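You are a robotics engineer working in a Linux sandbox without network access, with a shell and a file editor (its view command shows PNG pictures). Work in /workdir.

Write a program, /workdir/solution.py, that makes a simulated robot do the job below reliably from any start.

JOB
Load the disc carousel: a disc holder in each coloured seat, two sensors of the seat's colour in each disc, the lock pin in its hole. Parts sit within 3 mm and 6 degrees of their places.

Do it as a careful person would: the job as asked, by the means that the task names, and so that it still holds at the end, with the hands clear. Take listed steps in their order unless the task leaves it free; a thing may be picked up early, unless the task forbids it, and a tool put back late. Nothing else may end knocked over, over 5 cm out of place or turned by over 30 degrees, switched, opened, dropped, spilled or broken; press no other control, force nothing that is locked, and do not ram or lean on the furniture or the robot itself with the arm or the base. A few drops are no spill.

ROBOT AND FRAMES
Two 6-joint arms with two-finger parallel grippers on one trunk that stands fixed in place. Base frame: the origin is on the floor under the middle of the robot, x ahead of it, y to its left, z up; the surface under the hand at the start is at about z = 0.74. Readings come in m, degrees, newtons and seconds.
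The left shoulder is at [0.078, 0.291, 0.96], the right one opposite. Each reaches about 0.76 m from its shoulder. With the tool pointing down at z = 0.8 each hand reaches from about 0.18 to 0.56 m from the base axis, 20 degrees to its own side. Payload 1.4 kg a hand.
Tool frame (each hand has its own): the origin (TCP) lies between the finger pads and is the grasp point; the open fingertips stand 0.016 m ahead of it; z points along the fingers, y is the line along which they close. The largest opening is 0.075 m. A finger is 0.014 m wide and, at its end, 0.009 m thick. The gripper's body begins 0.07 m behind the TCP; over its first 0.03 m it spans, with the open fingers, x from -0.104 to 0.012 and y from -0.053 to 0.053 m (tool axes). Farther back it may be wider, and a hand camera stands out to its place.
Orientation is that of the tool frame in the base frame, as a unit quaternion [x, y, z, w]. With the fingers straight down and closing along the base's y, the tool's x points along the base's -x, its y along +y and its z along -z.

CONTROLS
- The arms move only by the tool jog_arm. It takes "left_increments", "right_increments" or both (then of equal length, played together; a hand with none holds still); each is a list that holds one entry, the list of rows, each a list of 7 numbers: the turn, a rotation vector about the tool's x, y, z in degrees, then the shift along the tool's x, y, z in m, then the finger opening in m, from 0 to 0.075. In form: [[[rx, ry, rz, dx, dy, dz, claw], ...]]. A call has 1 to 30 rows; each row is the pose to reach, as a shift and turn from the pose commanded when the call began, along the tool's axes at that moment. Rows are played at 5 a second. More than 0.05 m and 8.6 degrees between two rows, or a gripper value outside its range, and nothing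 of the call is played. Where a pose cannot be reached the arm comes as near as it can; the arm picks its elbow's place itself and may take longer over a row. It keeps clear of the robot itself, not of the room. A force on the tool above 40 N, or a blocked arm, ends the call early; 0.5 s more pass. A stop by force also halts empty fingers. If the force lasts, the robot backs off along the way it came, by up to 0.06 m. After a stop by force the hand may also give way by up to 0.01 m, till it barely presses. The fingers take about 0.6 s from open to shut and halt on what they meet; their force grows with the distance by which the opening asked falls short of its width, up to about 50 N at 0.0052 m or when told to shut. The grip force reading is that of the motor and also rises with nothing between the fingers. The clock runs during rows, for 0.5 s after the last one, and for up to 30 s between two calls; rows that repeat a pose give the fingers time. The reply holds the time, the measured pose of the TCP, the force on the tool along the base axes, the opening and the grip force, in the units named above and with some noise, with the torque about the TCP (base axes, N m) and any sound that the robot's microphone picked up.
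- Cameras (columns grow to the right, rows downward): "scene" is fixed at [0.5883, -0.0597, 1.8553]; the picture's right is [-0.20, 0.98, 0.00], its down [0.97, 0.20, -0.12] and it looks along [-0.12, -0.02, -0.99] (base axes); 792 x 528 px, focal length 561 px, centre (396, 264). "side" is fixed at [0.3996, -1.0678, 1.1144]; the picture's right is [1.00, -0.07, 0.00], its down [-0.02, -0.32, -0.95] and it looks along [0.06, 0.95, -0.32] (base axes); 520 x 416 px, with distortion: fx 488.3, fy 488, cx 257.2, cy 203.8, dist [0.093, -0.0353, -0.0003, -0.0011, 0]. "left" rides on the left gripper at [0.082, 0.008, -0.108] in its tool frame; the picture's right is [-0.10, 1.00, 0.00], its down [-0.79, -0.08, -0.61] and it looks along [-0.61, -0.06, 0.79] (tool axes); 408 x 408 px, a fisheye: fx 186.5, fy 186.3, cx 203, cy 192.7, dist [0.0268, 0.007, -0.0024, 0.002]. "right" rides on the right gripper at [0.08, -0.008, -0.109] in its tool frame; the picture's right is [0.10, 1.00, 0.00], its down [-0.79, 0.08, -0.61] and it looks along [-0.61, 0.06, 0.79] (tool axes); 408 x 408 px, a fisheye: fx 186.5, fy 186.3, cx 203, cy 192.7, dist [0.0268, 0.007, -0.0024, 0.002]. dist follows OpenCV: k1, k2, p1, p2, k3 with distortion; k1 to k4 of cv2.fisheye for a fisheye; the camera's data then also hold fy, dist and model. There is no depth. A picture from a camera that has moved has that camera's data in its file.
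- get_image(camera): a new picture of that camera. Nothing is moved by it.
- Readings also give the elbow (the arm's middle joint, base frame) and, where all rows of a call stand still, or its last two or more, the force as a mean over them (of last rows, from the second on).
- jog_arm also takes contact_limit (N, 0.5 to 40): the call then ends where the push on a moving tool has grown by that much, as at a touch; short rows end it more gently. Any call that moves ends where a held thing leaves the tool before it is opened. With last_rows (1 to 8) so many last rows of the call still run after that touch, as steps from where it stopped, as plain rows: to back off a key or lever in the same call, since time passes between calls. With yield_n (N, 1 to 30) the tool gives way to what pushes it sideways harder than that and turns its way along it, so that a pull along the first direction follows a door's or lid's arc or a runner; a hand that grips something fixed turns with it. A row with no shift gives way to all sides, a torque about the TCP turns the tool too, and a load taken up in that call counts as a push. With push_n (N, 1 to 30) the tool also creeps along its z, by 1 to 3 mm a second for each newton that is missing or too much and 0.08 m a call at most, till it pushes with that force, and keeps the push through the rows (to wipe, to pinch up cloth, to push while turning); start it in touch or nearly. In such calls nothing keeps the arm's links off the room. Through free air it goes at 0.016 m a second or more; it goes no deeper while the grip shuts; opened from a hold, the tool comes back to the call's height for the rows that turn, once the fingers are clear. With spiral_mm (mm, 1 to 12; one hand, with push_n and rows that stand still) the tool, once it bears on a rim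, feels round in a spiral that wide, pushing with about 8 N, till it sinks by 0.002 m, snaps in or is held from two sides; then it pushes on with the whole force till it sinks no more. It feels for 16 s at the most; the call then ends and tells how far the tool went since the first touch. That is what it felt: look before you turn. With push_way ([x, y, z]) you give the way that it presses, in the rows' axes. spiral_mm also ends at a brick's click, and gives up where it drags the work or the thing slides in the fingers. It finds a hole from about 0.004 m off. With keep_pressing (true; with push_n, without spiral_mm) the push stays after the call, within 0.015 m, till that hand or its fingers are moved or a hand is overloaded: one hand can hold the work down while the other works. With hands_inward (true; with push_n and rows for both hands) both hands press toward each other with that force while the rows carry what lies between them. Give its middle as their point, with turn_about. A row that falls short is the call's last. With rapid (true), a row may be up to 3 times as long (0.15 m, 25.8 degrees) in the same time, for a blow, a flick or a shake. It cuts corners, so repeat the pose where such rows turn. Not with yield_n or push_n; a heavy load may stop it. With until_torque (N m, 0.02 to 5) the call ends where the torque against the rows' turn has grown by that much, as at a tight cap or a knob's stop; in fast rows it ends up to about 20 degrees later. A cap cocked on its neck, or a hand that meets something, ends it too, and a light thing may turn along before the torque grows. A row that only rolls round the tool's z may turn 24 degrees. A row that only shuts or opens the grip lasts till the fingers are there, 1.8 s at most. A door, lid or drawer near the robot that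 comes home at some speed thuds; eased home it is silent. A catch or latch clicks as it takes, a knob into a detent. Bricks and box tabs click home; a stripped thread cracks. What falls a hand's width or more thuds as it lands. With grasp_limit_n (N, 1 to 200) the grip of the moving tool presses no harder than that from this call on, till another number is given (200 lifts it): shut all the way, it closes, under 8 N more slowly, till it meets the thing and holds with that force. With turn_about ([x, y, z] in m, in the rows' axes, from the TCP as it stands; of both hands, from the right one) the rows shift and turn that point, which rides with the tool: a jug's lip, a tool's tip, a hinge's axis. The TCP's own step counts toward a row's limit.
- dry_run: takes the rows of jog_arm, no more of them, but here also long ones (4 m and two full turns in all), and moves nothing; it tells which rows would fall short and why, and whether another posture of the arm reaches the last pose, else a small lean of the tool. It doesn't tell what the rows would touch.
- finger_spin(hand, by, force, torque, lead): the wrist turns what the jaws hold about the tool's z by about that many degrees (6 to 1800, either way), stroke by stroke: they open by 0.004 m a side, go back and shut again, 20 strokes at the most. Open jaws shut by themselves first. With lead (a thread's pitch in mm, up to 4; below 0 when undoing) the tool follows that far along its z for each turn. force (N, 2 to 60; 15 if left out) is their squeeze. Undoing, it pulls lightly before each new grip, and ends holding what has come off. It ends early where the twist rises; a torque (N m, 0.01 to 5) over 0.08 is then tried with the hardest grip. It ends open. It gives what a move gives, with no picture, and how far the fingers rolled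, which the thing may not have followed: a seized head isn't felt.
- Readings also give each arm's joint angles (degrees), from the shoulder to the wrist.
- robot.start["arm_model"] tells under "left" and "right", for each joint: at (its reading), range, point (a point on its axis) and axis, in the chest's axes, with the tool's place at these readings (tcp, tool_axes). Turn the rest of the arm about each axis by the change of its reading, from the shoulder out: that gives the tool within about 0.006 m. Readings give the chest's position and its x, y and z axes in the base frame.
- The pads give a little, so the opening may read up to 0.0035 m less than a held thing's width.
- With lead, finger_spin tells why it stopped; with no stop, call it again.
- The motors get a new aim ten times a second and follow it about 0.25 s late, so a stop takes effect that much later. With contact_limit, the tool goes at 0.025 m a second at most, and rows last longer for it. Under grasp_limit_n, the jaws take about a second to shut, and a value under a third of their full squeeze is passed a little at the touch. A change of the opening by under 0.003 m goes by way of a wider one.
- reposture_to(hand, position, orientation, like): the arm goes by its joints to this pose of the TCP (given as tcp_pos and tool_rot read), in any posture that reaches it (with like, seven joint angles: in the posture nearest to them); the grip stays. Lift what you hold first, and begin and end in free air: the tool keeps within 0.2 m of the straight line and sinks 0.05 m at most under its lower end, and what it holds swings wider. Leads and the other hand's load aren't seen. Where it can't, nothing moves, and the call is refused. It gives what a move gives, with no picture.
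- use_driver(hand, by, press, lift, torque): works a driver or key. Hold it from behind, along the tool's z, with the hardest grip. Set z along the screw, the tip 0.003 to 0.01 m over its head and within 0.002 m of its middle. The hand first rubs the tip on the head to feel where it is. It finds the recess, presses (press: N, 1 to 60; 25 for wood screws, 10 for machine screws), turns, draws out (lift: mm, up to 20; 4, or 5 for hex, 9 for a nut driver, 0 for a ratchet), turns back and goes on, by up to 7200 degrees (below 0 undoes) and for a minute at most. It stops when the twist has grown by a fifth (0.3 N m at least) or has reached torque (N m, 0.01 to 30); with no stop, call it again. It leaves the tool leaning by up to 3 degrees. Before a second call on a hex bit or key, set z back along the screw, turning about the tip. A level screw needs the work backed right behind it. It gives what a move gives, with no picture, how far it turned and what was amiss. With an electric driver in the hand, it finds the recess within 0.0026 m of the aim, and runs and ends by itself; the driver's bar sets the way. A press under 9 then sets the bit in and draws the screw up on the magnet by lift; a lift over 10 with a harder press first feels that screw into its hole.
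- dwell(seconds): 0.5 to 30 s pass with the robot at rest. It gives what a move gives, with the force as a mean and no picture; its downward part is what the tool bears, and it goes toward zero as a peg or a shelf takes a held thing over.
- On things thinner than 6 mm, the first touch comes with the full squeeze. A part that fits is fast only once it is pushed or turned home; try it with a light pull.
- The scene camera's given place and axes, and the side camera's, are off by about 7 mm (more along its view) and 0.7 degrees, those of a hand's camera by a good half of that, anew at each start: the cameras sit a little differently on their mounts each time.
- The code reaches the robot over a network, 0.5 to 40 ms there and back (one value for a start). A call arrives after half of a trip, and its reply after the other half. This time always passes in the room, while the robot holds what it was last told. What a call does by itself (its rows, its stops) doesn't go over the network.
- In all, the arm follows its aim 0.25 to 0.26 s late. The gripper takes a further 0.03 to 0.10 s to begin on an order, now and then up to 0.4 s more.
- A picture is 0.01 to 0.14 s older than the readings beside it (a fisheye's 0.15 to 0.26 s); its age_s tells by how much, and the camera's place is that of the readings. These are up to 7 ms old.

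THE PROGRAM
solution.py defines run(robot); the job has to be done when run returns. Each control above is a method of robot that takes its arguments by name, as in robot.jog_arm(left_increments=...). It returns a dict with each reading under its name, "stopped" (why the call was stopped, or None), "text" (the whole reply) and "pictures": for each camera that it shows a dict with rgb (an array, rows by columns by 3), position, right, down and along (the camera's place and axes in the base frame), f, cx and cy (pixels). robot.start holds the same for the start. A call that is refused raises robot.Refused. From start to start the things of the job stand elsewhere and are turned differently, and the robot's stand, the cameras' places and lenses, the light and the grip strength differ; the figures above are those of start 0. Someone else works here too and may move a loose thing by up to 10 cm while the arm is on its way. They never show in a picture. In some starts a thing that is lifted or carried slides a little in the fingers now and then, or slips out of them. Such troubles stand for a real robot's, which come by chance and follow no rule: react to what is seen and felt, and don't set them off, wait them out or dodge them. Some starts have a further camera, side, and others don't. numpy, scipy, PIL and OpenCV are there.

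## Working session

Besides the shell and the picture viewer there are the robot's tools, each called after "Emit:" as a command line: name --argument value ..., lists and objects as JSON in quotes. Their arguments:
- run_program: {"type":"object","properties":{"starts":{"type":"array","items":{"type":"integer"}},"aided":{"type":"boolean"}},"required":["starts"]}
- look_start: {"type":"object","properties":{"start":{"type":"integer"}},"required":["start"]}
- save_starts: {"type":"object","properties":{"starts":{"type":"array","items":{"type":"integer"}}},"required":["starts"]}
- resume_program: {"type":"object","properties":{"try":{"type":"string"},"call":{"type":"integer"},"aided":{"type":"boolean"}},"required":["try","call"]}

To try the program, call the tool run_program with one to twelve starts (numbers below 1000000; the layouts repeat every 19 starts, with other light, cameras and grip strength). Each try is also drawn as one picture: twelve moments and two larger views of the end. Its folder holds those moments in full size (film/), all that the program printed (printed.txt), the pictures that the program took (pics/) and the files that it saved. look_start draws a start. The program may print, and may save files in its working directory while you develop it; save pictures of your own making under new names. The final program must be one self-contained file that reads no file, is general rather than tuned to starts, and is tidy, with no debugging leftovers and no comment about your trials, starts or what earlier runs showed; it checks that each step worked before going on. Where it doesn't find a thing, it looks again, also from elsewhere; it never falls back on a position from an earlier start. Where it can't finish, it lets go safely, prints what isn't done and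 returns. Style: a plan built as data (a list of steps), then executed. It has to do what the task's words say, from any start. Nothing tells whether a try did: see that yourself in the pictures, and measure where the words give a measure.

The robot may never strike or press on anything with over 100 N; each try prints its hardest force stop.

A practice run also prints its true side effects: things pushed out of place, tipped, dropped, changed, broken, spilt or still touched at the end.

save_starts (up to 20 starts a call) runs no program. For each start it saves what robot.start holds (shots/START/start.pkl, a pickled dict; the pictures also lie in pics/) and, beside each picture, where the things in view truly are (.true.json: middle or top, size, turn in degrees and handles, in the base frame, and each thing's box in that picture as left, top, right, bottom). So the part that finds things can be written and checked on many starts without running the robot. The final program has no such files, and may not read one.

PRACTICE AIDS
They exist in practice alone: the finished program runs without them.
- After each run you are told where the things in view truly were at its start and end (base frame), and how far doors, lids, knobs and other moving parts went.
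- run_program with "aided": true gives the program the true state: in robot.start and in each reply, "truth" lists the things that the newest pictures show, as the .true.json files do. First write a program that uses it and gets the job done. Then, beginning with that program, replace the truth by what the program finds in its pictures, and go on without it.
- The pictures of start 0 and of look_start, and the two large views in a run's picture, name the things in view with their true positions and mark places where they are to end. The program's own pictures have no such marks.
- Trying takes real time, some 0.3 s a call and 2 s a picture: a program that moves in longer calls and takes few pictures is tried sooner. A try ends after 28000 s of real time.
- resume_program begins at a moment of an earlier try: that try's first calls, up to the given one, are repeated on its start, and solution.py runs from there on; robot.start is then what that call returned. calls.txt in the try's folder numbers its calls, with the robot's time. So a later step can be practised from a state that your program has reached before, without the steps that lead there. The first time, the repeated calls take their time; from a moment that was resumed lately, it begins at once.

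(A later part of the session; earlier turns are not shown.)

View /workdir/tmp/a.png

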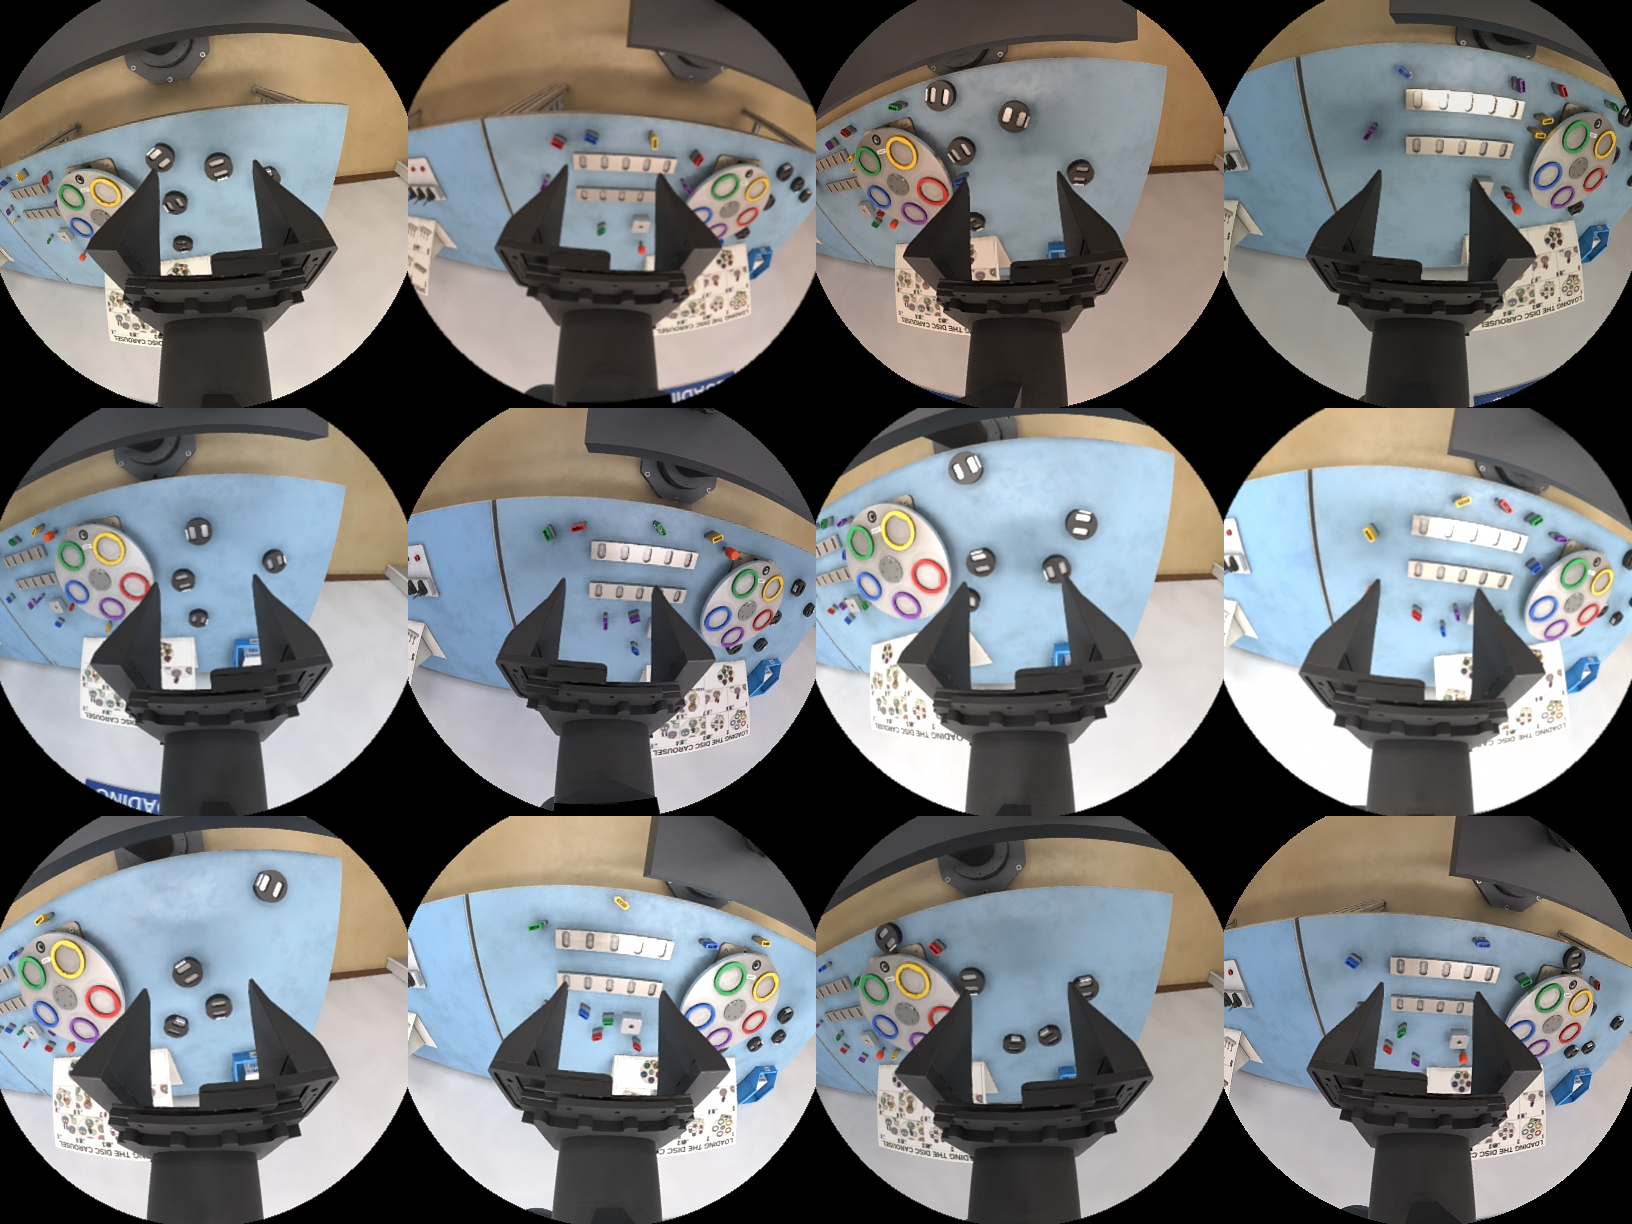

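```bash
cd /workdir; cat > solution.py <<'EOF'
import numpy as np, pickle, time
from scipy.spatial.transform import Rotation as Rot
LOG=[]
def call(robot,name,**kw):
    t=time.time()
    r=getattr(robot,name)(**kw)
    LOG.append((name,kw,r,time.time()-t))
    return r
def down(yaw):
    return Rot.from_euler('z',yaw,degrees=True).as_matrix()@np.diag([-1.,1,-1])
class Arm:
    def __init__(s,robot,side):
        s.robot=robot;s.side=side;s.r=robot.start
        s.p=np.array(s.r[side+'_tcp_pos']);s.R=Rot.from_quat(s.r[side+'_tool_rot']).as_matrix();s.w=0.075
    def move(s,p,R,w=None,step=0.03,hold=0,**kw):
        if w is not None:s.w=w
        p=np.array(p);d=s.R.T@(p-s.p);rv=Rot.from_matrix(s.R.T@R).as_rotvec(degrees=True)
        n=int(max(1,np.ceil(np.linalg.norm(d)/step),np.ceil(np.linalg.norm(rv)/8)))
        rows=[[*(rv*k/n),*(d*k/n),s.w] for k in range(1,n+1)]
        rows+=[rows[-1]]*hold
        rows=[[float(v) for v in r] for r in rows]
        s.r=call(s.robot,'jog_arm',**{s.side+'_increments':[rows]},**kw)
        s.p=p;s.R=R
        pm=np.array(s.r[s.side+'_tcp_pos']);Rm=Rot.from_quat(s.r[s.side+'_tool_rot']).as_matrix()
        print(s.side,'t',s.r['time_s'],'cmd',p.round(4),'err mm',((pm-p)*1000).round(1),'rot',Rot.from_matrix(Rm@R.T).as_rotvec(degrees=True).round(1),'F',s.r[s.side+'_contact_force'],s.r['stopped'],list(s.r['pictures']),round(LOG[-1][3],2))
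    def pic(s):
        r=call(s.robot,'get_image',camera=s.side)
        return r
def run(robot):
    LOG.append(('start',{},robot.start,0))
    L=Arm(robot,'left');R=Arm(robot,'right')
    L.move(L.p,L.R)
    print(L.r['text'])
    r=L.pic();print(r['text'],r.keys(),LOG[-1][3])
    L.move([0.3,0.4,0.98],down(0))
    for p,y in [([0.42,-0.2,0.92],20),([0.42,-0.12,0.88],20),([0.48,-0.12,0.86],40),([0.52,-0.1,0.86],80),([0.45,-0.1,0.86],-20),([0.4,-0.1,0.84],20),([0.4,-0.1,0.95],20)]:
        R.move(p,down(y),hold=1);R.pic()
    for w in [0.058,0.028,0.011,0.0,0.075]:
        R.move(R.p,R.R,w=w,hold=3);R.pic()
    for k in range(6):
        R.move(R.p+[0.001,0,0],R.R)
    for k in range(6):
        R.move(R.p+[0,0.001,0],R.R)
    for k in range(6):
        R.move(R.p+[0,0,0.001],R.R)
    for k in range(6):
        R.move(R.p+[0,0,-0.001],R.R)
    R.move([0.33,-0.40,0.9],down(0));R.pic()
    R.move([0.326,-0.363,0.82],down(8));R.pic()
    R.move([0.326,-0.363,0.82],down(-82));R.pic()
    R.move([0.3,-0.45,0.98],down(0))
    for p,y in [([0.42,0.0,0.92],-20),([0.42,-0.05,0.88],-40),([0.48,-0.1,0.86],-40),([0.52,-0.1,0.86],-80),([0.45,-0.1,0.86],20),([0.4,-0.1,0.84],-40),([0.4,0.18,0.86],0),([0.4,0.18,0.80],0)]:
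        L.move(p,down(y),hold=1);L.pic()
    L.move([0.3,0.4,0.98],down(0))
    call(robot,'get_image',camera='scene')
    print(call(robot,'dry_run',left_increments=[[[0,0,0,-0.5,0,0,0.07]]])['text'])
    pickle.dump(LOG,open('log.pkl','wb'))
EOF
```

```text
(no output)
```

Emit:
run_program --starts '[0]' --aided true

```text
start 0: the program ran to its end; ended at 67 s after 77 calls; force stops 0; side effects: none; picture: runs/002_start0/film.png
truly, at the start (base frame, m): disc holder middle [0.4, 0.18, 0.75], turned 104.0 degrees; green-top sensor middle [0.673, -0.194, 0.758], turned -121.0 degrees; green-top sensor middle [0.59, -0.457, 0.758], turned 131.0 degrees; disc holder middle [0.365, 0.068, 0.75], turned -58.0 degrees; blue-top sensor middle [0.652, -0.051, 0.758], turned 102.0 degrees; blue-top sensor middle [0.325, -0.481, 0.758], turned 67.0 degrees; disc holder middle [0.447, 0.285, 0.75], turned -76.0 degrees; purple-top sensor middle [0.431, -0.261, 0.758], turned -131.0 degrees; purple-top sensor middle [0.437, -0.589, 0.758], turned -29.0 degrees; disc holder middle [0.635, 0.056, 0.75], turned 93.0 degrees; red-top sensor middle [0.354, -0.26, 0.758], turned -22.0 degrees; red-top sensor middle [0.335, -0.546, 0.758], turned 58.0 degrees; disc holder middle [0.482, 0.073, 0.75], turned 17.0 degrees; yellow-top sensor middle [0.486, -0.598, 0.758], turned -72.0 degrees; yellow-top sensor middle [0.324, -0.363, 0.758], turned 8.0 degrees; lock pin middle [0.672, -0.33, 0.763], turned -100.0 degrees
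truly, at the end (base frame, m): disc holder middle [0.4, 0.18, 0.75], turned 104.0 degrees; green-top sensor middle [0.673, -0.194, 0.758], turned -121.0 degrees; green-top sensor middle [0.59, -0.457, 0.758], turned 131.0 degrees; disc holder middle [0.365, 0.068, 0.75], turned -58.0 degrees; blue-top sensor middle [0.652, -0.051, 0.758], turned 102.0 degrees; blue-top sensor middle [0.325, -0.481, 0.758], turned 67.0 degrees; disc holder middle [0.447, 0.285, 0.75], turned -76.0 degrees; purple-top sensor middle [0.431, -0.261, 0.758], turned -131.0 degrees; purple-top sensor middle [0.437, -0.589, 0.758], turned -29.0 degrees; disc holder middle [0.635, 0.056, 0.75], turned 93.0 degrees; red-top sensor middle [0.354, -0.26, 0.758], turned -22.0 degrees; red-top sensor middle [0.335, -0.546, 0.758], turned 58.0 degrees; disc holder middle [0.482, 0.073, 0.75], turned 17.0 degrees; yellow-top sensor middle [0.486, -0.598, 0.758], turned -72.0 degrees; yellow-top sensor middle [0.324, -0.363, 0.758], turned 8.0 degrees; lock pin middle [0.672, -0.33, 0.763], turned -100.0 degrees
955] err mm [-11.6  14.5  -0.4] rot [  0.3  -0.5 -12. ] F [-1.4, -0.1, -0.4] None [] 0.57
right t 37.2 cmd [ 0.406 -0.094  0.956] err mm [-11.4  15.3   1. ] rot [  0.3  -0.6 -12. ] F [0.2, -1.5, 0.0] None [] 1.03
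right t 37.9 cmd [ 0.406 -0.094  0.955] err mm [-11.2  15.2   1.9] rot [  0.3  -0.6 -12. ] F [-3.7, -3.0, -0.5] None [] 0.47
right t 38.6 cmd [ 0.406 -0.094  0.954] err mm [-11.   15.5   2.8] rot [  0.5  -0.7 -11.9] F [-0.7, -0.5, -1.2] None [] 0.62
right t 39.4 cmd [ 0.406 -0.094  0.953] err mm [-10.9  15.4   3.1] rot [  0.5  -0.7 -11.9] F [2.3, 0.0, 1.9] None [] 0.62
right t 40.1 cmd [ 0.406 -0.094  0.952] err mm [-11.1  15.4   3.6] rot [  0.5  -0.6 -11.9] F [3.3, 1.8, 2.3] None [] 0.5
right t 40.8 cmd [ 0.406 -0.094  0.951] err mm [-11.   15.4   4.4] rot [  0.3  -0.6 -11.9] F [0.0, -0.7, 1.1] None [] 0.55
right t 41.5 cmd [ 0.406 -0.094  0.95 ] err mm [-10.9  15.4   2.5] rot [  0.3  -0.6 -11.9] F [1.7, 1.6, 1.6] None [] 0.53
right t 44.2 cmd [ 0.33 -0.4   0.9 ] err mm [-72.1  39.7  -3.1] rot [  0.   -0.3 -11.9] F [4.7, -0.3, 1.8] None [] 1.49
right t 45.4 cmd [ 0.326 -0.363  0.82 ] err mm [-62.6  36.9   0.8] rot [  0.1  -0.8 -11.8] F [0.1, -1.2, 2.5] None [] 0.75
right t 48.3 cmd [ 0.326 -0.363  0.82 ] err mm [-63.4  38.8  -2.7] rot [  0.1  -0.2 -11. ] F [3.9, 0.8, -0.5] None [] 1.81
right t 51.0 cmd [ 0.3  -0.45  0.98] err mm [-83.9  47.2  -7.4] rot [  0.2   0.5 -11.9] F [-2.0, 1.8, -4.1] None [] 2.42
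left t 54.4 cmd [0.42 0.   0.92] err mm [-2.7 30.1  6.3] rot [-1.4 -1.7  1.7] F [-8.1, 6.5, -3.0] None [] 3.03
left t 55.3 cmd [ 0.42 -0.05  0.88] err mm [-5.6 56.6 26.1] rot [-1.8 -1.7 12. ] F [-7.1, 5.5, -1.9] None [] 0.86
left t 56.1 cmd [ 0.48 -0.1   0.86] err mm [-59.  101.   43.7] rot [-2.8 -2.8 12. ] F [-7.0, 5.9, -3.7] None [] 0.66
left t 56.8 cmd [ 0.52 -0.1   0.86] err mm [-98.4 104.6  39.8] rot [-3.1 -1.4 48.2] F [-5.8, 4.3, -2.5] None [] 0.61
left t 60.1 cmd [ 0.45 -0.1   0.86] err mm [-81.9  59.6  35.6] rot [-0.   0.2 47.6] F [5.0, -3.6, -0.3] None [] 2.5
left t 62.5 cmd [ 0.4  -0.1   0.84] err mm [-65.3  21.9  44.7] rot [-1.4 -0.4 48.4] F [-4.4, 6.4, -1.0] None [] 1.81
left t 65.2 cmd [0.4  0.18 0.86] err mm [-271.9  -73.6   36.6] rot [-1.2 -0.4 47.6] F [2.8, -1.1, 1.4] None [] 2.02
left t 66.0 cmd [0.4  0.18 0.8 ] err mm [-272.3  -72.8   80.3] rot [-1.5 -0.4 47.6] F [-0.4, -0.2, 3.1] None [] 0.7
left t 67.1 cmd [0.3  0.4  0.98] err mm [-216.9 -275.6  -72.1] rot [-0.5 -0.1 47.5] F [2.8, -1.0, -0.6] None [] 0.9
every row is in reach
```

```bash
cd /workdir; ls . runs runs/002_start0 runs/002_start0/pics; cat runs/002_start0/printed.txt | cut -c1-200 | head -80; python3 -c "
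import pickle
L=pickle.load(open('runs/002_start0/log.pkl','rb'))
for i,(n,kw,r,t) in enumerate(L):
    if n=='jog_arm':
        tx=[l for l in r['text'].split('\n') if not l.startswith(('left_','right_','chest','time'))]
        if tx: print(i,tx)
"
```

```text
.:
pics
runs
shots
solution.py
start0
tmp

runs:
002_start0

runs/002_start0:
calls.txt
film
film.png
log.pkl
pics
printed.txt
solution.py

runs/002_start0/pics:
000_left.json
000_left.png
000_right.json
000_right.png
000_scene.json
000_scene.png
000_side.json
000_side.png
002_left.json
002_left.png
006_right.json
006_right.png
008_right.json
008_right.png
010_right.json
010_right.png
012_right.json
012_right.png
015_right.json
015_right.png
017_right.json
017_right.png
019_right.json
019_right.png
021_right.json
021_right.png
024_right.json
024_right.png
026_right.json
026_right.png
028_right.json
028_right.png
030_right.json
030_right.png
060_right.json
060_right.png
062_right.json
062_right.png
064_right.json
064_right.png
068_left.json
068_left.png
070_left.json
070_left.png
072_left.json
072_left.png
075_left.json
075_left.png
077_left.json
077_left.png
080_left.json
080_left.png
082_left.json
082_left.png
084_left.json
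084_left.png
086_scene.json
086_scene.png
left t 0.8 cmd [0.2908 0.1635 0.9762] err mm [0.1 0.  0. ] rot [0. 0. 0.] F [-0.2, 0.4, 0.9] None [] 0.56
time_s: 0.8
left_tcp_pos: [0.2909, 0.1635, 0.9762]
left_tool_rot: [0.002, 1.0, -0.002, 0.003]
left_contact_force: [-0.2, 0.4, 0.9]
left_mean force: [-0.53, 0.05, 0.06]
left_torque: [0.02, -0.02, -0.01]
left_width: 0.0751
left_gripper_force: 0.0
left_joint angles: [26.4, 7.3, 0.0, 97.6, 74.8, 90.0, 26.3]
left_elbow: [0.1072, 0.2774, 1.2216]
right_tcp_pos: [0.2718, -0.449, 0.9756]
right_tool_rot: [0.002, 1.0, -0.007, 0.0]
right_contact_force: [-0.5, 0.1, 0.9]
right_mean force: [0.02, -0.03, 0.19]
right_torque: [0.03, 0.02, 0.01]
right_width: 0.075
right_gripper_force: 0.1
right_joint angles: [-29.9, 4.8, 0.0, 100.6, 74.2, 90.7, -29.6]
right_elbow: [0.0955, -0.3207, 1.223]
left joints allow a turn about the tool's z of: [150.0, -90.0]
chest position: [-0.0001, -0.0, 0.96]
chest axes: [[1.0, 0.0, 0.0], [0.0, 1.0, 0.0], [0.0, 0.0, 1.0]]
taken dict_keys(['stopped', 'text', 'taken', 'truth', 'pictures']) 1.1044771671295166
left t 2.9 cmd [0.3  0.4  0.98] err mm [-1.4 -0.7  0.3] rot [0.3 0.  0.3] F [-4.1, -1.5, -2.6] None [] 1.25
right t 5.6 cmd [ 0.42 -0.2   0.92] err mm [-0.8 -0.8  2.7] rot [ 0.1 -0.3  0.1] F [-3.5, -2.0, -1.5] None [] 1.6
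right t 6.9 cmd [ 0.42 -0.12  0.88] err mm [-2.3 -1.9  4.2] rot [-0.2  0.2  0.3] F [-5.4, -3.1, -1.3] None [] 0.95
right t 8.3 cmd [ 0.48 -0.12  0.86] err mm [-0.8  1.4  4.4] rot [ 0.2 -0.6 -0.1] F [-3.7, -0.5, -0.1] None [] 0.86
right t 9.8 cmd [ 0.52 -0.1   0.86] err mm [-14.1  -8.4   2.9] rot [  0.4  -0.6 -12.2] F [-7.0, -4.4, 1.0] None [] 0.91
right t 13.2 cmd [ 0.45 -0.1   0.86] err mm [-14.9   9.8  -5.9] rot [ -0.2   0.3 -11.1] F [6.0, 1.9, 0.4] None [] 1.84
right t 14.9 cmd [ 0.4  -0.1   0.84] err mm [-10.9  16.8  -4.2] rot [ -0.2   0.2 -12.4] F [4.5, 2.6, -0.2] None [] 1.15
right t 16.4 cmd [ 0.4  -0.1   0.95] err mm [-12.8  16.2  -9.8] rot [ -0.5   0.8 -12.3] F [-0.5, -2.0, -1.4] None [] 0.91
right t 18.0 cmd [ 0.4  -0.1   0.95] err mm [-12.1  16.6  -8. ] rot [ -0.3   0.6 -12.3] F [0.8, 1.3, -1.0] None [] 0.9
right t 19.5 cmd [ 0.4  -0.1   0.95] err mm [-12.   16.7  -7.6] rot [ -0.3   0.5 -12.2] F [2.0, 1.0, -0.8] None [] 0.87
right t 21.0 cmd [ 0.4  -0.1   0.95] err mm [-12.1  16.8  -7.5] rot [ -0.4   0.5 -12.2] F [1.3, 0.5, -1.2] None [] 0.84
right t 22.6 cmd [ 0.4  -0.1   0.95] err mm [-12.   16.5  -7.4] rot [ -0.3   0.4 -12.1] F [1.0, -0.3, 0.0] None [] 1.06
right t 24.3 cmd [ 0.4  -0.1   0.95] err mm [-12.6  16.7  -6. ] rot [ -0.4   0.3 -12.1] F [-0.3, -0.4, -1.1] None [] 0.99
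right t 25.1 cmd [ 0.401 -0.1    0.95 ] err mm [-12.5  16.8  -4.6] rot [ -0.3   0.2 -12.1] F [-2.0, -1.3, -1.5] None [] 0.52
right t 25.8 cmd [ 0.402 -0.1    0.95 ] err mm [-13.5  16.8  -4.5] rot [ -0.3   0.2 -12.1] F [-1.9, -1.6, -2.8] None [] 0.82
right t 26.5 cmd [ 0.403 -0.1    0.95 ] err mm [-13.5  17.   -3.1] rot [ -0.1  -0.  -12.2] F [-6.1, -2.9, -2.0] None [] 0.5
right t 27.2 cmd [ 0.404 -0.1    0.95 ] err mm [-13.6  17.2  -1.6] rot [  0.   -0.2 -12.2] F [-3.4, -2.0, -2.2] None [] 0.54
right t 27.9 cmd [ 0.405 -0.1    0.95 ] err mm [-13.9  17.1  -1. ] rot [  0.2  -0.3 -12.1] F [-0.9, -0.2, -0.4] None [] 0.57
right t 28.6 cmd [ 0.406 -0.1    0.95 ] err mm [-13.6  17.6   0.2] rot [  0.3  -0.5 -12.1] F [-6.2, -3.1, -2.2] None [] 0.55
right t 29.4 cmd [ 0.406 -0.099  0.95 ] err mm [-13.6  16.6   0.2] rot [  0.3  -0.5 -12.1] F [-4.7, -2.8, -2.0] None [] 0.56
right t 30.1 cmd [ 0.406 -0.098  0.95 ] err mm [-12.7  16.5   0. ] rot [  0.3  -0.5 -12.1] F [-5.3, -2.2, -1.6] None [] 0.62
right t 30.8 cmd [ 0.406 -0.097  0.95 ] err mm [-12.3  16.2   0.8] rot [  0.3  -0.5 -12. ] F [-5.6, -3.8, -2.0] None [] 0.61
right t 31.5 cmd [ 0.406 -0.096  0.95 ] err mm [-12.4  15.6   0.9] rot [  0.3  -0.6 -12. ] F [-3.7, -2.5, -2.4] None [] 1.06
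right t 32.2 cmd [ 0.406 -0.095  0.95 ] err mm [-12.   15.    0.9] rot [  0.3  -0.5 -12. ] F [-5.2, -3.0, -1.9] None [] 0.54
right t 32.9 cmd [ 0.406 -0.094  0.95 ] err mm [-11.2  15.    1.1] rot [  0.3  -0.6 -12. ] F [-5.1, -2.9, -2.5] None [] 0.59
right t 33.6 cmd [ 0.406 -0.094  0.951] err mm [-11.2  15.1   0.1] rot [  0.3  -0.6 -12. ] F [-5.8, -3.2, -2.8] None [] 0.53
right t 34.4 cmd [ 0.406 -0.094  0.952] err mm [-11.4  15.1   0.3] rot [  0.3  -0.5 -12. ] F [-5.6, -4.3, -3.7] None [] 0.57
right t 35.1 cmd [ 0.406 -0.094  0.953] err mm [-11.3  15.1   0.6] rot [  0.3  -0.6 -12. ] F [-5.4, -3.7, -2.8] None [] 0.52
right t 35.8 cmd [ 0.406 -0.094  0.954] err mm [-11.7  14.7  -0.2] rot [  0.3  -0.5 -12. ] F [-3.8, -1.7, -0.8] None [] 0.51
right t 36.5 cmd [ 0.406 -0.094  0.955] err mm [-11.6  14.5  -0.4] rot [  0.3  -0.5 -12. ] F [-1.4, -0.1, -0.4] None [] 0.57
right t 37.2 cmd [ 0.406 -0.094  0.956] err mm [-11.4  15.3   1. ] rot [  0.3  -0.6 -12. ] F [0.2, -1.5, 0.0] None [] 1.03
right t 37.9 cmd [ 0.406 -0.094  0.955] err mm [-11.2  15.2   1.9] rot [  0.3  -0.6 -12. ] F [-3.7, -3.0, -0.5] None [] 0.47
right t 38.6 cmd [ 0.406 -0.094  0.954] err mm [-11.   15.5   2.8] rot [  0.5  -0.7 -11.9] F [-0.7, -0.5, -1.2] None [] 0.62
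right t 39.4 cmd [ 0.406 -0.094  0.953] err mm [-10.9  15.4   3.1] rot [  0.5  -0.7 -11.9] F [2.3, 0.0, 1.9] None [] 0.62
right t 40.1 cmd [ 0.406 -0.094  0.952] err mm [-11.1  15.4   3.6] rot [  0.5  -0.6 -11.9] F [3.3, 1.8, 2.3] None [] 0.5
right t 40.8 cmd [ 0.406 -0.094  0.951] err mm [-11.   15.4   4.4] rot [  0.3  -0.6 -11.9] F [0.0, -0.7, 1.1] None [] 0.55
right t 41.5 cmd [ 0.406 -0.094  0.95 ] err mm [-10.9  15.4   2.5] rot [  0.3  -0.6 -11.9] F [1.7, 1.6, 1.6] None [] 0.53
right t 44.2 cmd [ 0.33 -0.4   0.9 ] err mm [-72.1  39.7  -3.1] rot [  0.   -0.3 -11.9] F [4.7, -0.3, 1.8] None [] 1.49
right t 45.4 cmd [ 0.326 -0.363  0.82 ] err mm [-62.6  36.9   0.8] rot [  0.1  -0.8 -11.8] F [0.1, -1.2, 2.5] None [] 0.75
right t 48.3 cmd [ 0.326 -0.363  0.82 ] err mm [-63.4  38.8  -2.7] rot [  0.1  -0.2 -11. ] F [3.9, 0.8, -0.5] None [] 1.81
right t 51.0 cmd [ 0.3  -0.45  0.98] err mm [-83.9  47.2  -7.4] rot [  0.2   0.5 -11.9] F [-2.0, 1.8, -4.1] None [] 2.42
left t 54.4 cmd [0.42 0.   0.92] err mm [-2.7 30.1  6.3] rot [-1.4 -1.7  1.7] F [-8.1, 6.5, -3.0] None [] 3.03
left t 55.3 cmd [ 0.42 -0.05  0.88] err mm [-5.6 56.6 26.1] rot [-1.8 -1.7 12. ] F [-7.1, 5.5, -1.9] None [] 0.86
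left t 56.1 cmd [ 0.48 -0.1   0.86] err mm [-59.  101.   43.7] rot [-2.8 -2.8 12. ] F [-7.0, 5.9, -3.7] None [] 0.66
left t 56.8 cmd [ 0.52 -0.1   0.86] err mm [-98.4 104.6  39.8] rot [-3.1 -1.4 48.2] F [-5.8, 4.3, -2.5] None [] 0.61
left t 60.1 cmd [ 0.45 -0.1   0.86] err mm [-81.9  59.6  35.6] rot [-0.   0.2 47.6] F [5.0, -3.6, -0.3] None [] 2.5
left t 62.5 cmd [ 0.4  -0.1   0.84] err mm [-65.3  21.9  44.7] rot [-1.4 -0.4 48.4] F [-4.4, 6.4, -1.0] None [] 1.81
left t 65.2 cmd [0.4  0.18 0.86] err mm [-271.9  -73.6   36.6] rot [-1.2 -0.4 47.6] F [2.8, -1.1, 1.4] None [] 2.02
left t 66.0 cmd [0.4  0.18 0.8 ] err mm [-272.3  -72.8   80.3] rot [-1.5 -0.4 47.6] F [-0.4, -0.2, 3.1] None [] 0.7
left t 67.1 cmd [0.3  0.4  0.98] err mm [-216.9 -275.6  -72.1] rot [-0.5 -0.1 47.5] F [2.8, -1.0, -0.6] None [] 0.9
every row is in reach
1 ["left joints allow a turn about the tool's z of: [150.0, -90.0]"]
3 ["left joints allow a turn about the tool's z of: [100.0, -140.0]"]
4 ["right joints allow a turn about the tool's z of: [120.0, -110.0]"]
6 ["right joints allow a turn about the tool's z of: [110.0, -130.0]"]
8 ["right joints allow a turn about the tool's z of: [140.0, -100.0]"]
10 ['right hand out of reach, approached as far as the arm can: row 4 (row 4: joint 4 at its end (1 is at the shoulder); short by 0.007 m and 4.0 degrees)', "right joints allow a turn about the tool's z of: [0.0, -70.0]"]
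12 ["right joints allow a turn about the tool's z of: [60.0, -180.0]"]
14 ["right joints allow a turn about the tool's z of: [90.0, -140.0]"]
16 ["right joints allow a turn about the tool's z of: [90.0, -140.0]"]
18 ["right joints allow a turn about the tool's z of: [90.0, -140.0]"]
20 ["right joints allow a turn about the tool's z of: [90.0, -140.0]"]
22 ["right joints allow a turn about the tool's z of: [90.0, -140.0]"]
24 ["right joints allow a turn about the tool's z of: [90.0, -140.0]"]
26 ["right joints allow a turn about the tool's z of: [90.0, -140.0]"]
28 ["right joints allow a turn about the tool's z of: [90.0, -140.0]"]
29 ["right joints allow a turn about the tool's z of: [90.0, -140.0]"]
30 ["right joints allow a turn about the tool's z of: [90.0, -140.0]"]
31 ["right joints allow a turn about the tool's z of: [90.0, -140.0]"]
32 ["right joints allow a turn about the tool's z of: [90.0, -140.0]"]
33 ["right joints allow a turn about the tool's z of: [90.0, -140.0]"]
34 ["right joints allow a turn about the tool's z of: [90.0, -140.0]"]
35 ["right joints allow a turn about the tool's z of: [90.0, -140.0]"]
36 ["right joints allow a turn about the tool's z of: [90.0, -140.0]"]
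37 ["right joints allow a turn about the tool's z of: [90.0, -140.0]"]
38 ["right joints allow a turn about the tool's z of: [90.0, -140.0]"]
39 ["right joints allow a turn about the tool's z of: [90.0, -140.0]"]
40 ["right joints allow a turn about the tool's z of: [90.0, -140.0]"]
41 ["right joints allow a turn about the tool's z of: [90.0, -140.0]"]
42 ["right joints allow a turn about the tool's z of: [90.0, -140.0]"]
43 ["right joints allow a turn about the tool's z of: [90.0, -140.0]"]
44 ["right joints allow a turn about the tool's z of: [90.0, -140.0]"]
45 ["right joints allow a turn about the tool's z of: [90.0, -140.0]"]
46 ["right joints allow a turn about the tool's z of: [90.0, -140.0]"]
47 ["right joints allow a turn about the tool's z of: [90.0, -140.0]"]
48 ["right joints allow a turn about the tool's z of: [90.0, -140.0]"]
49 ["right joints allow a turn about the tool's z of: [90.0, -140.0]"]
50 ["right joints allow a turn about the tool's z of: [90.0, -140.0]"]
51 ["right joints allow a turn about the tool's z of: [90.0, -140.0]"]
52 ["right joints allow a turn about the tool's z of: [130.0, -120.0]"]
54 ["right joints allow a turn about the tool's z of: [120.0, -120.0]"]
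56 ["right joints allow a turn about the tool's z of: [30.0, -210.0]"]
58 ["right joints allow a turn about the tool's z of: [150.0, -100.0]"]
59 ['left hand out of reach, approached as far as the arm can: row 14 (row 14: joint 4 at its end (1 is at the shoulder); short by 0.007 m and 0.0 degrees)', "left joints allow a turn about the tool's z of: [140.0, -100.0]"]
61 ['left hand out of reach, approached as far as the arm can: row 2 (row 2: joint 4 at its end (1 is at the shoulder); short by 0.011 m and 3.0 degrees)', "left joints allow a turn about the tool's z of: [130.0, -110.0]"]
63 ['left hand out of reach, approached as far as the arm can: row 1 (row 1: joint 4 at its end (1 is at the shoulder); short by 0.024 m and 0.0 degrees)', "left joints allow a turn about the tool's z of: [130.0, -110.0]"]
65 ['left hand out of reach, approached as far as the arm can: row 1 (row 1: joint 4 at its end (1 is at the shoulder); short by 0.005 m and 4.0 degrees)', "left joints allow a turn about the tool's z of: [130.0, -110.0]"]
67 ["left joints allow a turn about the tool's z of: [230.0, 0.0]"]
69 ["left joints allow a turn about the tool's z of: [180.0, -60.0]"]
71 ["left joints allow a turn about the tool's z of: [240.0, -10.0]"]
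73 ["left hand out of reach, approached as far as the arm can: row 1 (row 1: the arm would meet the robot's body; short by 0.011 m and 0.0 degrees)", "left joints allow a turn about the tool's z of: [240.0, -10.0]"]
75 ['left hand out of reach, approached as far as the arm can: row 3 (row 3: joint 6 at its end (1 is at the shoulder); short by 0.026 m and 0.0 degrees)', "left joints allow a turn about the tool's z of: [260.0, 0.0]"]
```

View /workdir/runs/002_start0/film.png

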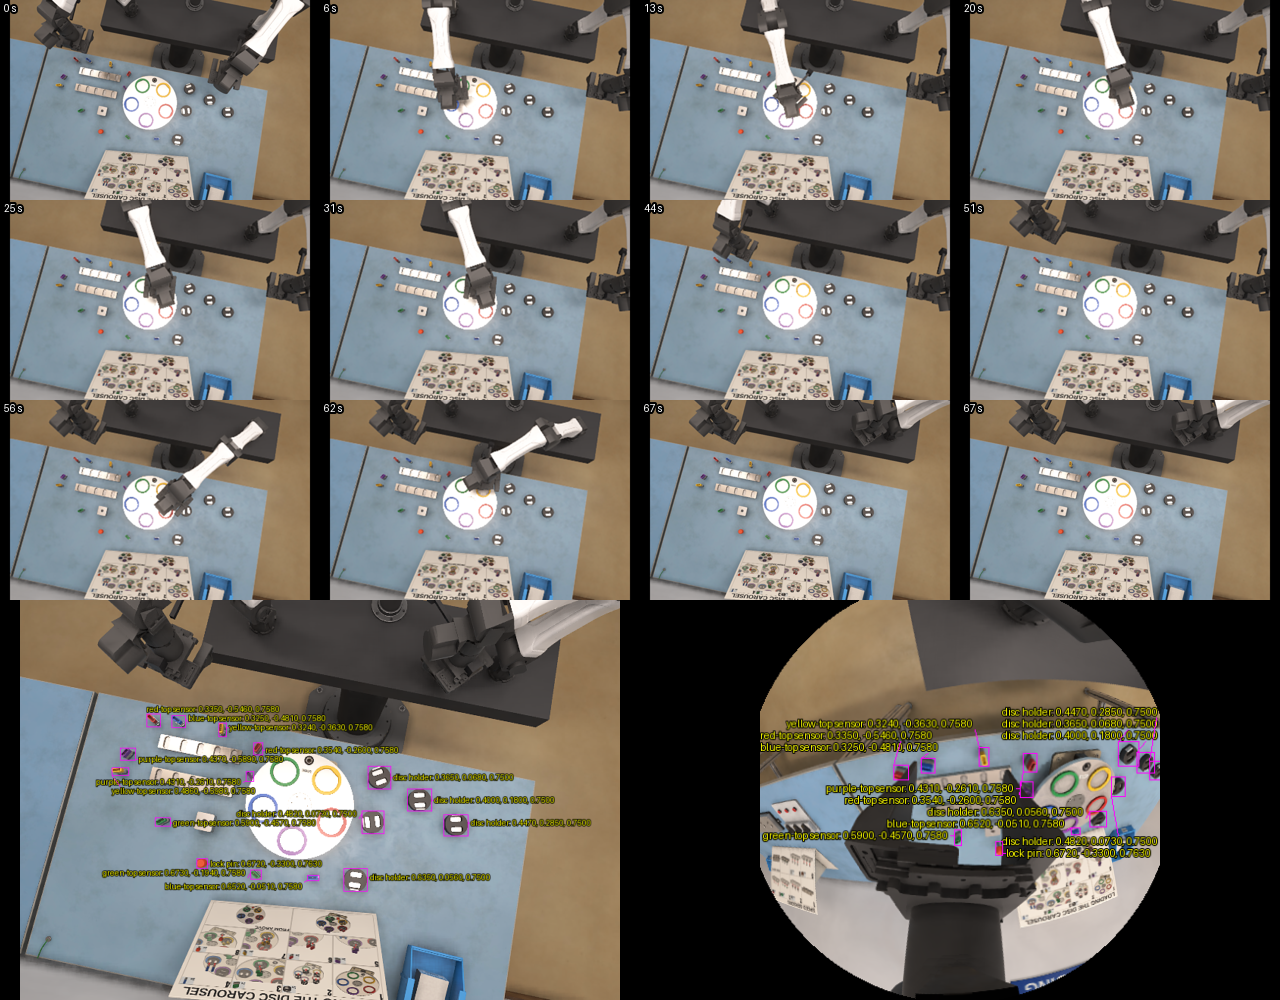

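```bash
cd /workdir; python3 -c "
import cv2,numpy as np
n=['008_right','010_right','017_right','024_right','028_right','064_right']
ims=[cv2.resize(cv2.imread(f'runs/002_start0/pics/{k}.png')[20:300,60:340],None,fx=2.3,fy=2.3,interpolation=cv2.INTER_CUBIC) for k in n]
cv2.imwrite('tmp/a.png',np.vstack([np.hstack(ims[:3]),np.hstack(ims[3:])]))
"; cat runs/002_start0/pics/008_right.json
```

```text
{"position": [0.3466, -0.1571, 0.9951], "right": [-0.4381, 0.8989, -0.0022], "down": [0.7127, 0.3488, 0.6086], "along": [0.5479, 0.265, -0.7935], "f": 186.5, "cx": 203.0, "cy": 192.7, "fy": 186.3, "dist": [0.0268, 0.007, -0.0024, 0.002], "model": "fisheye", "age_s": 0.171}
```

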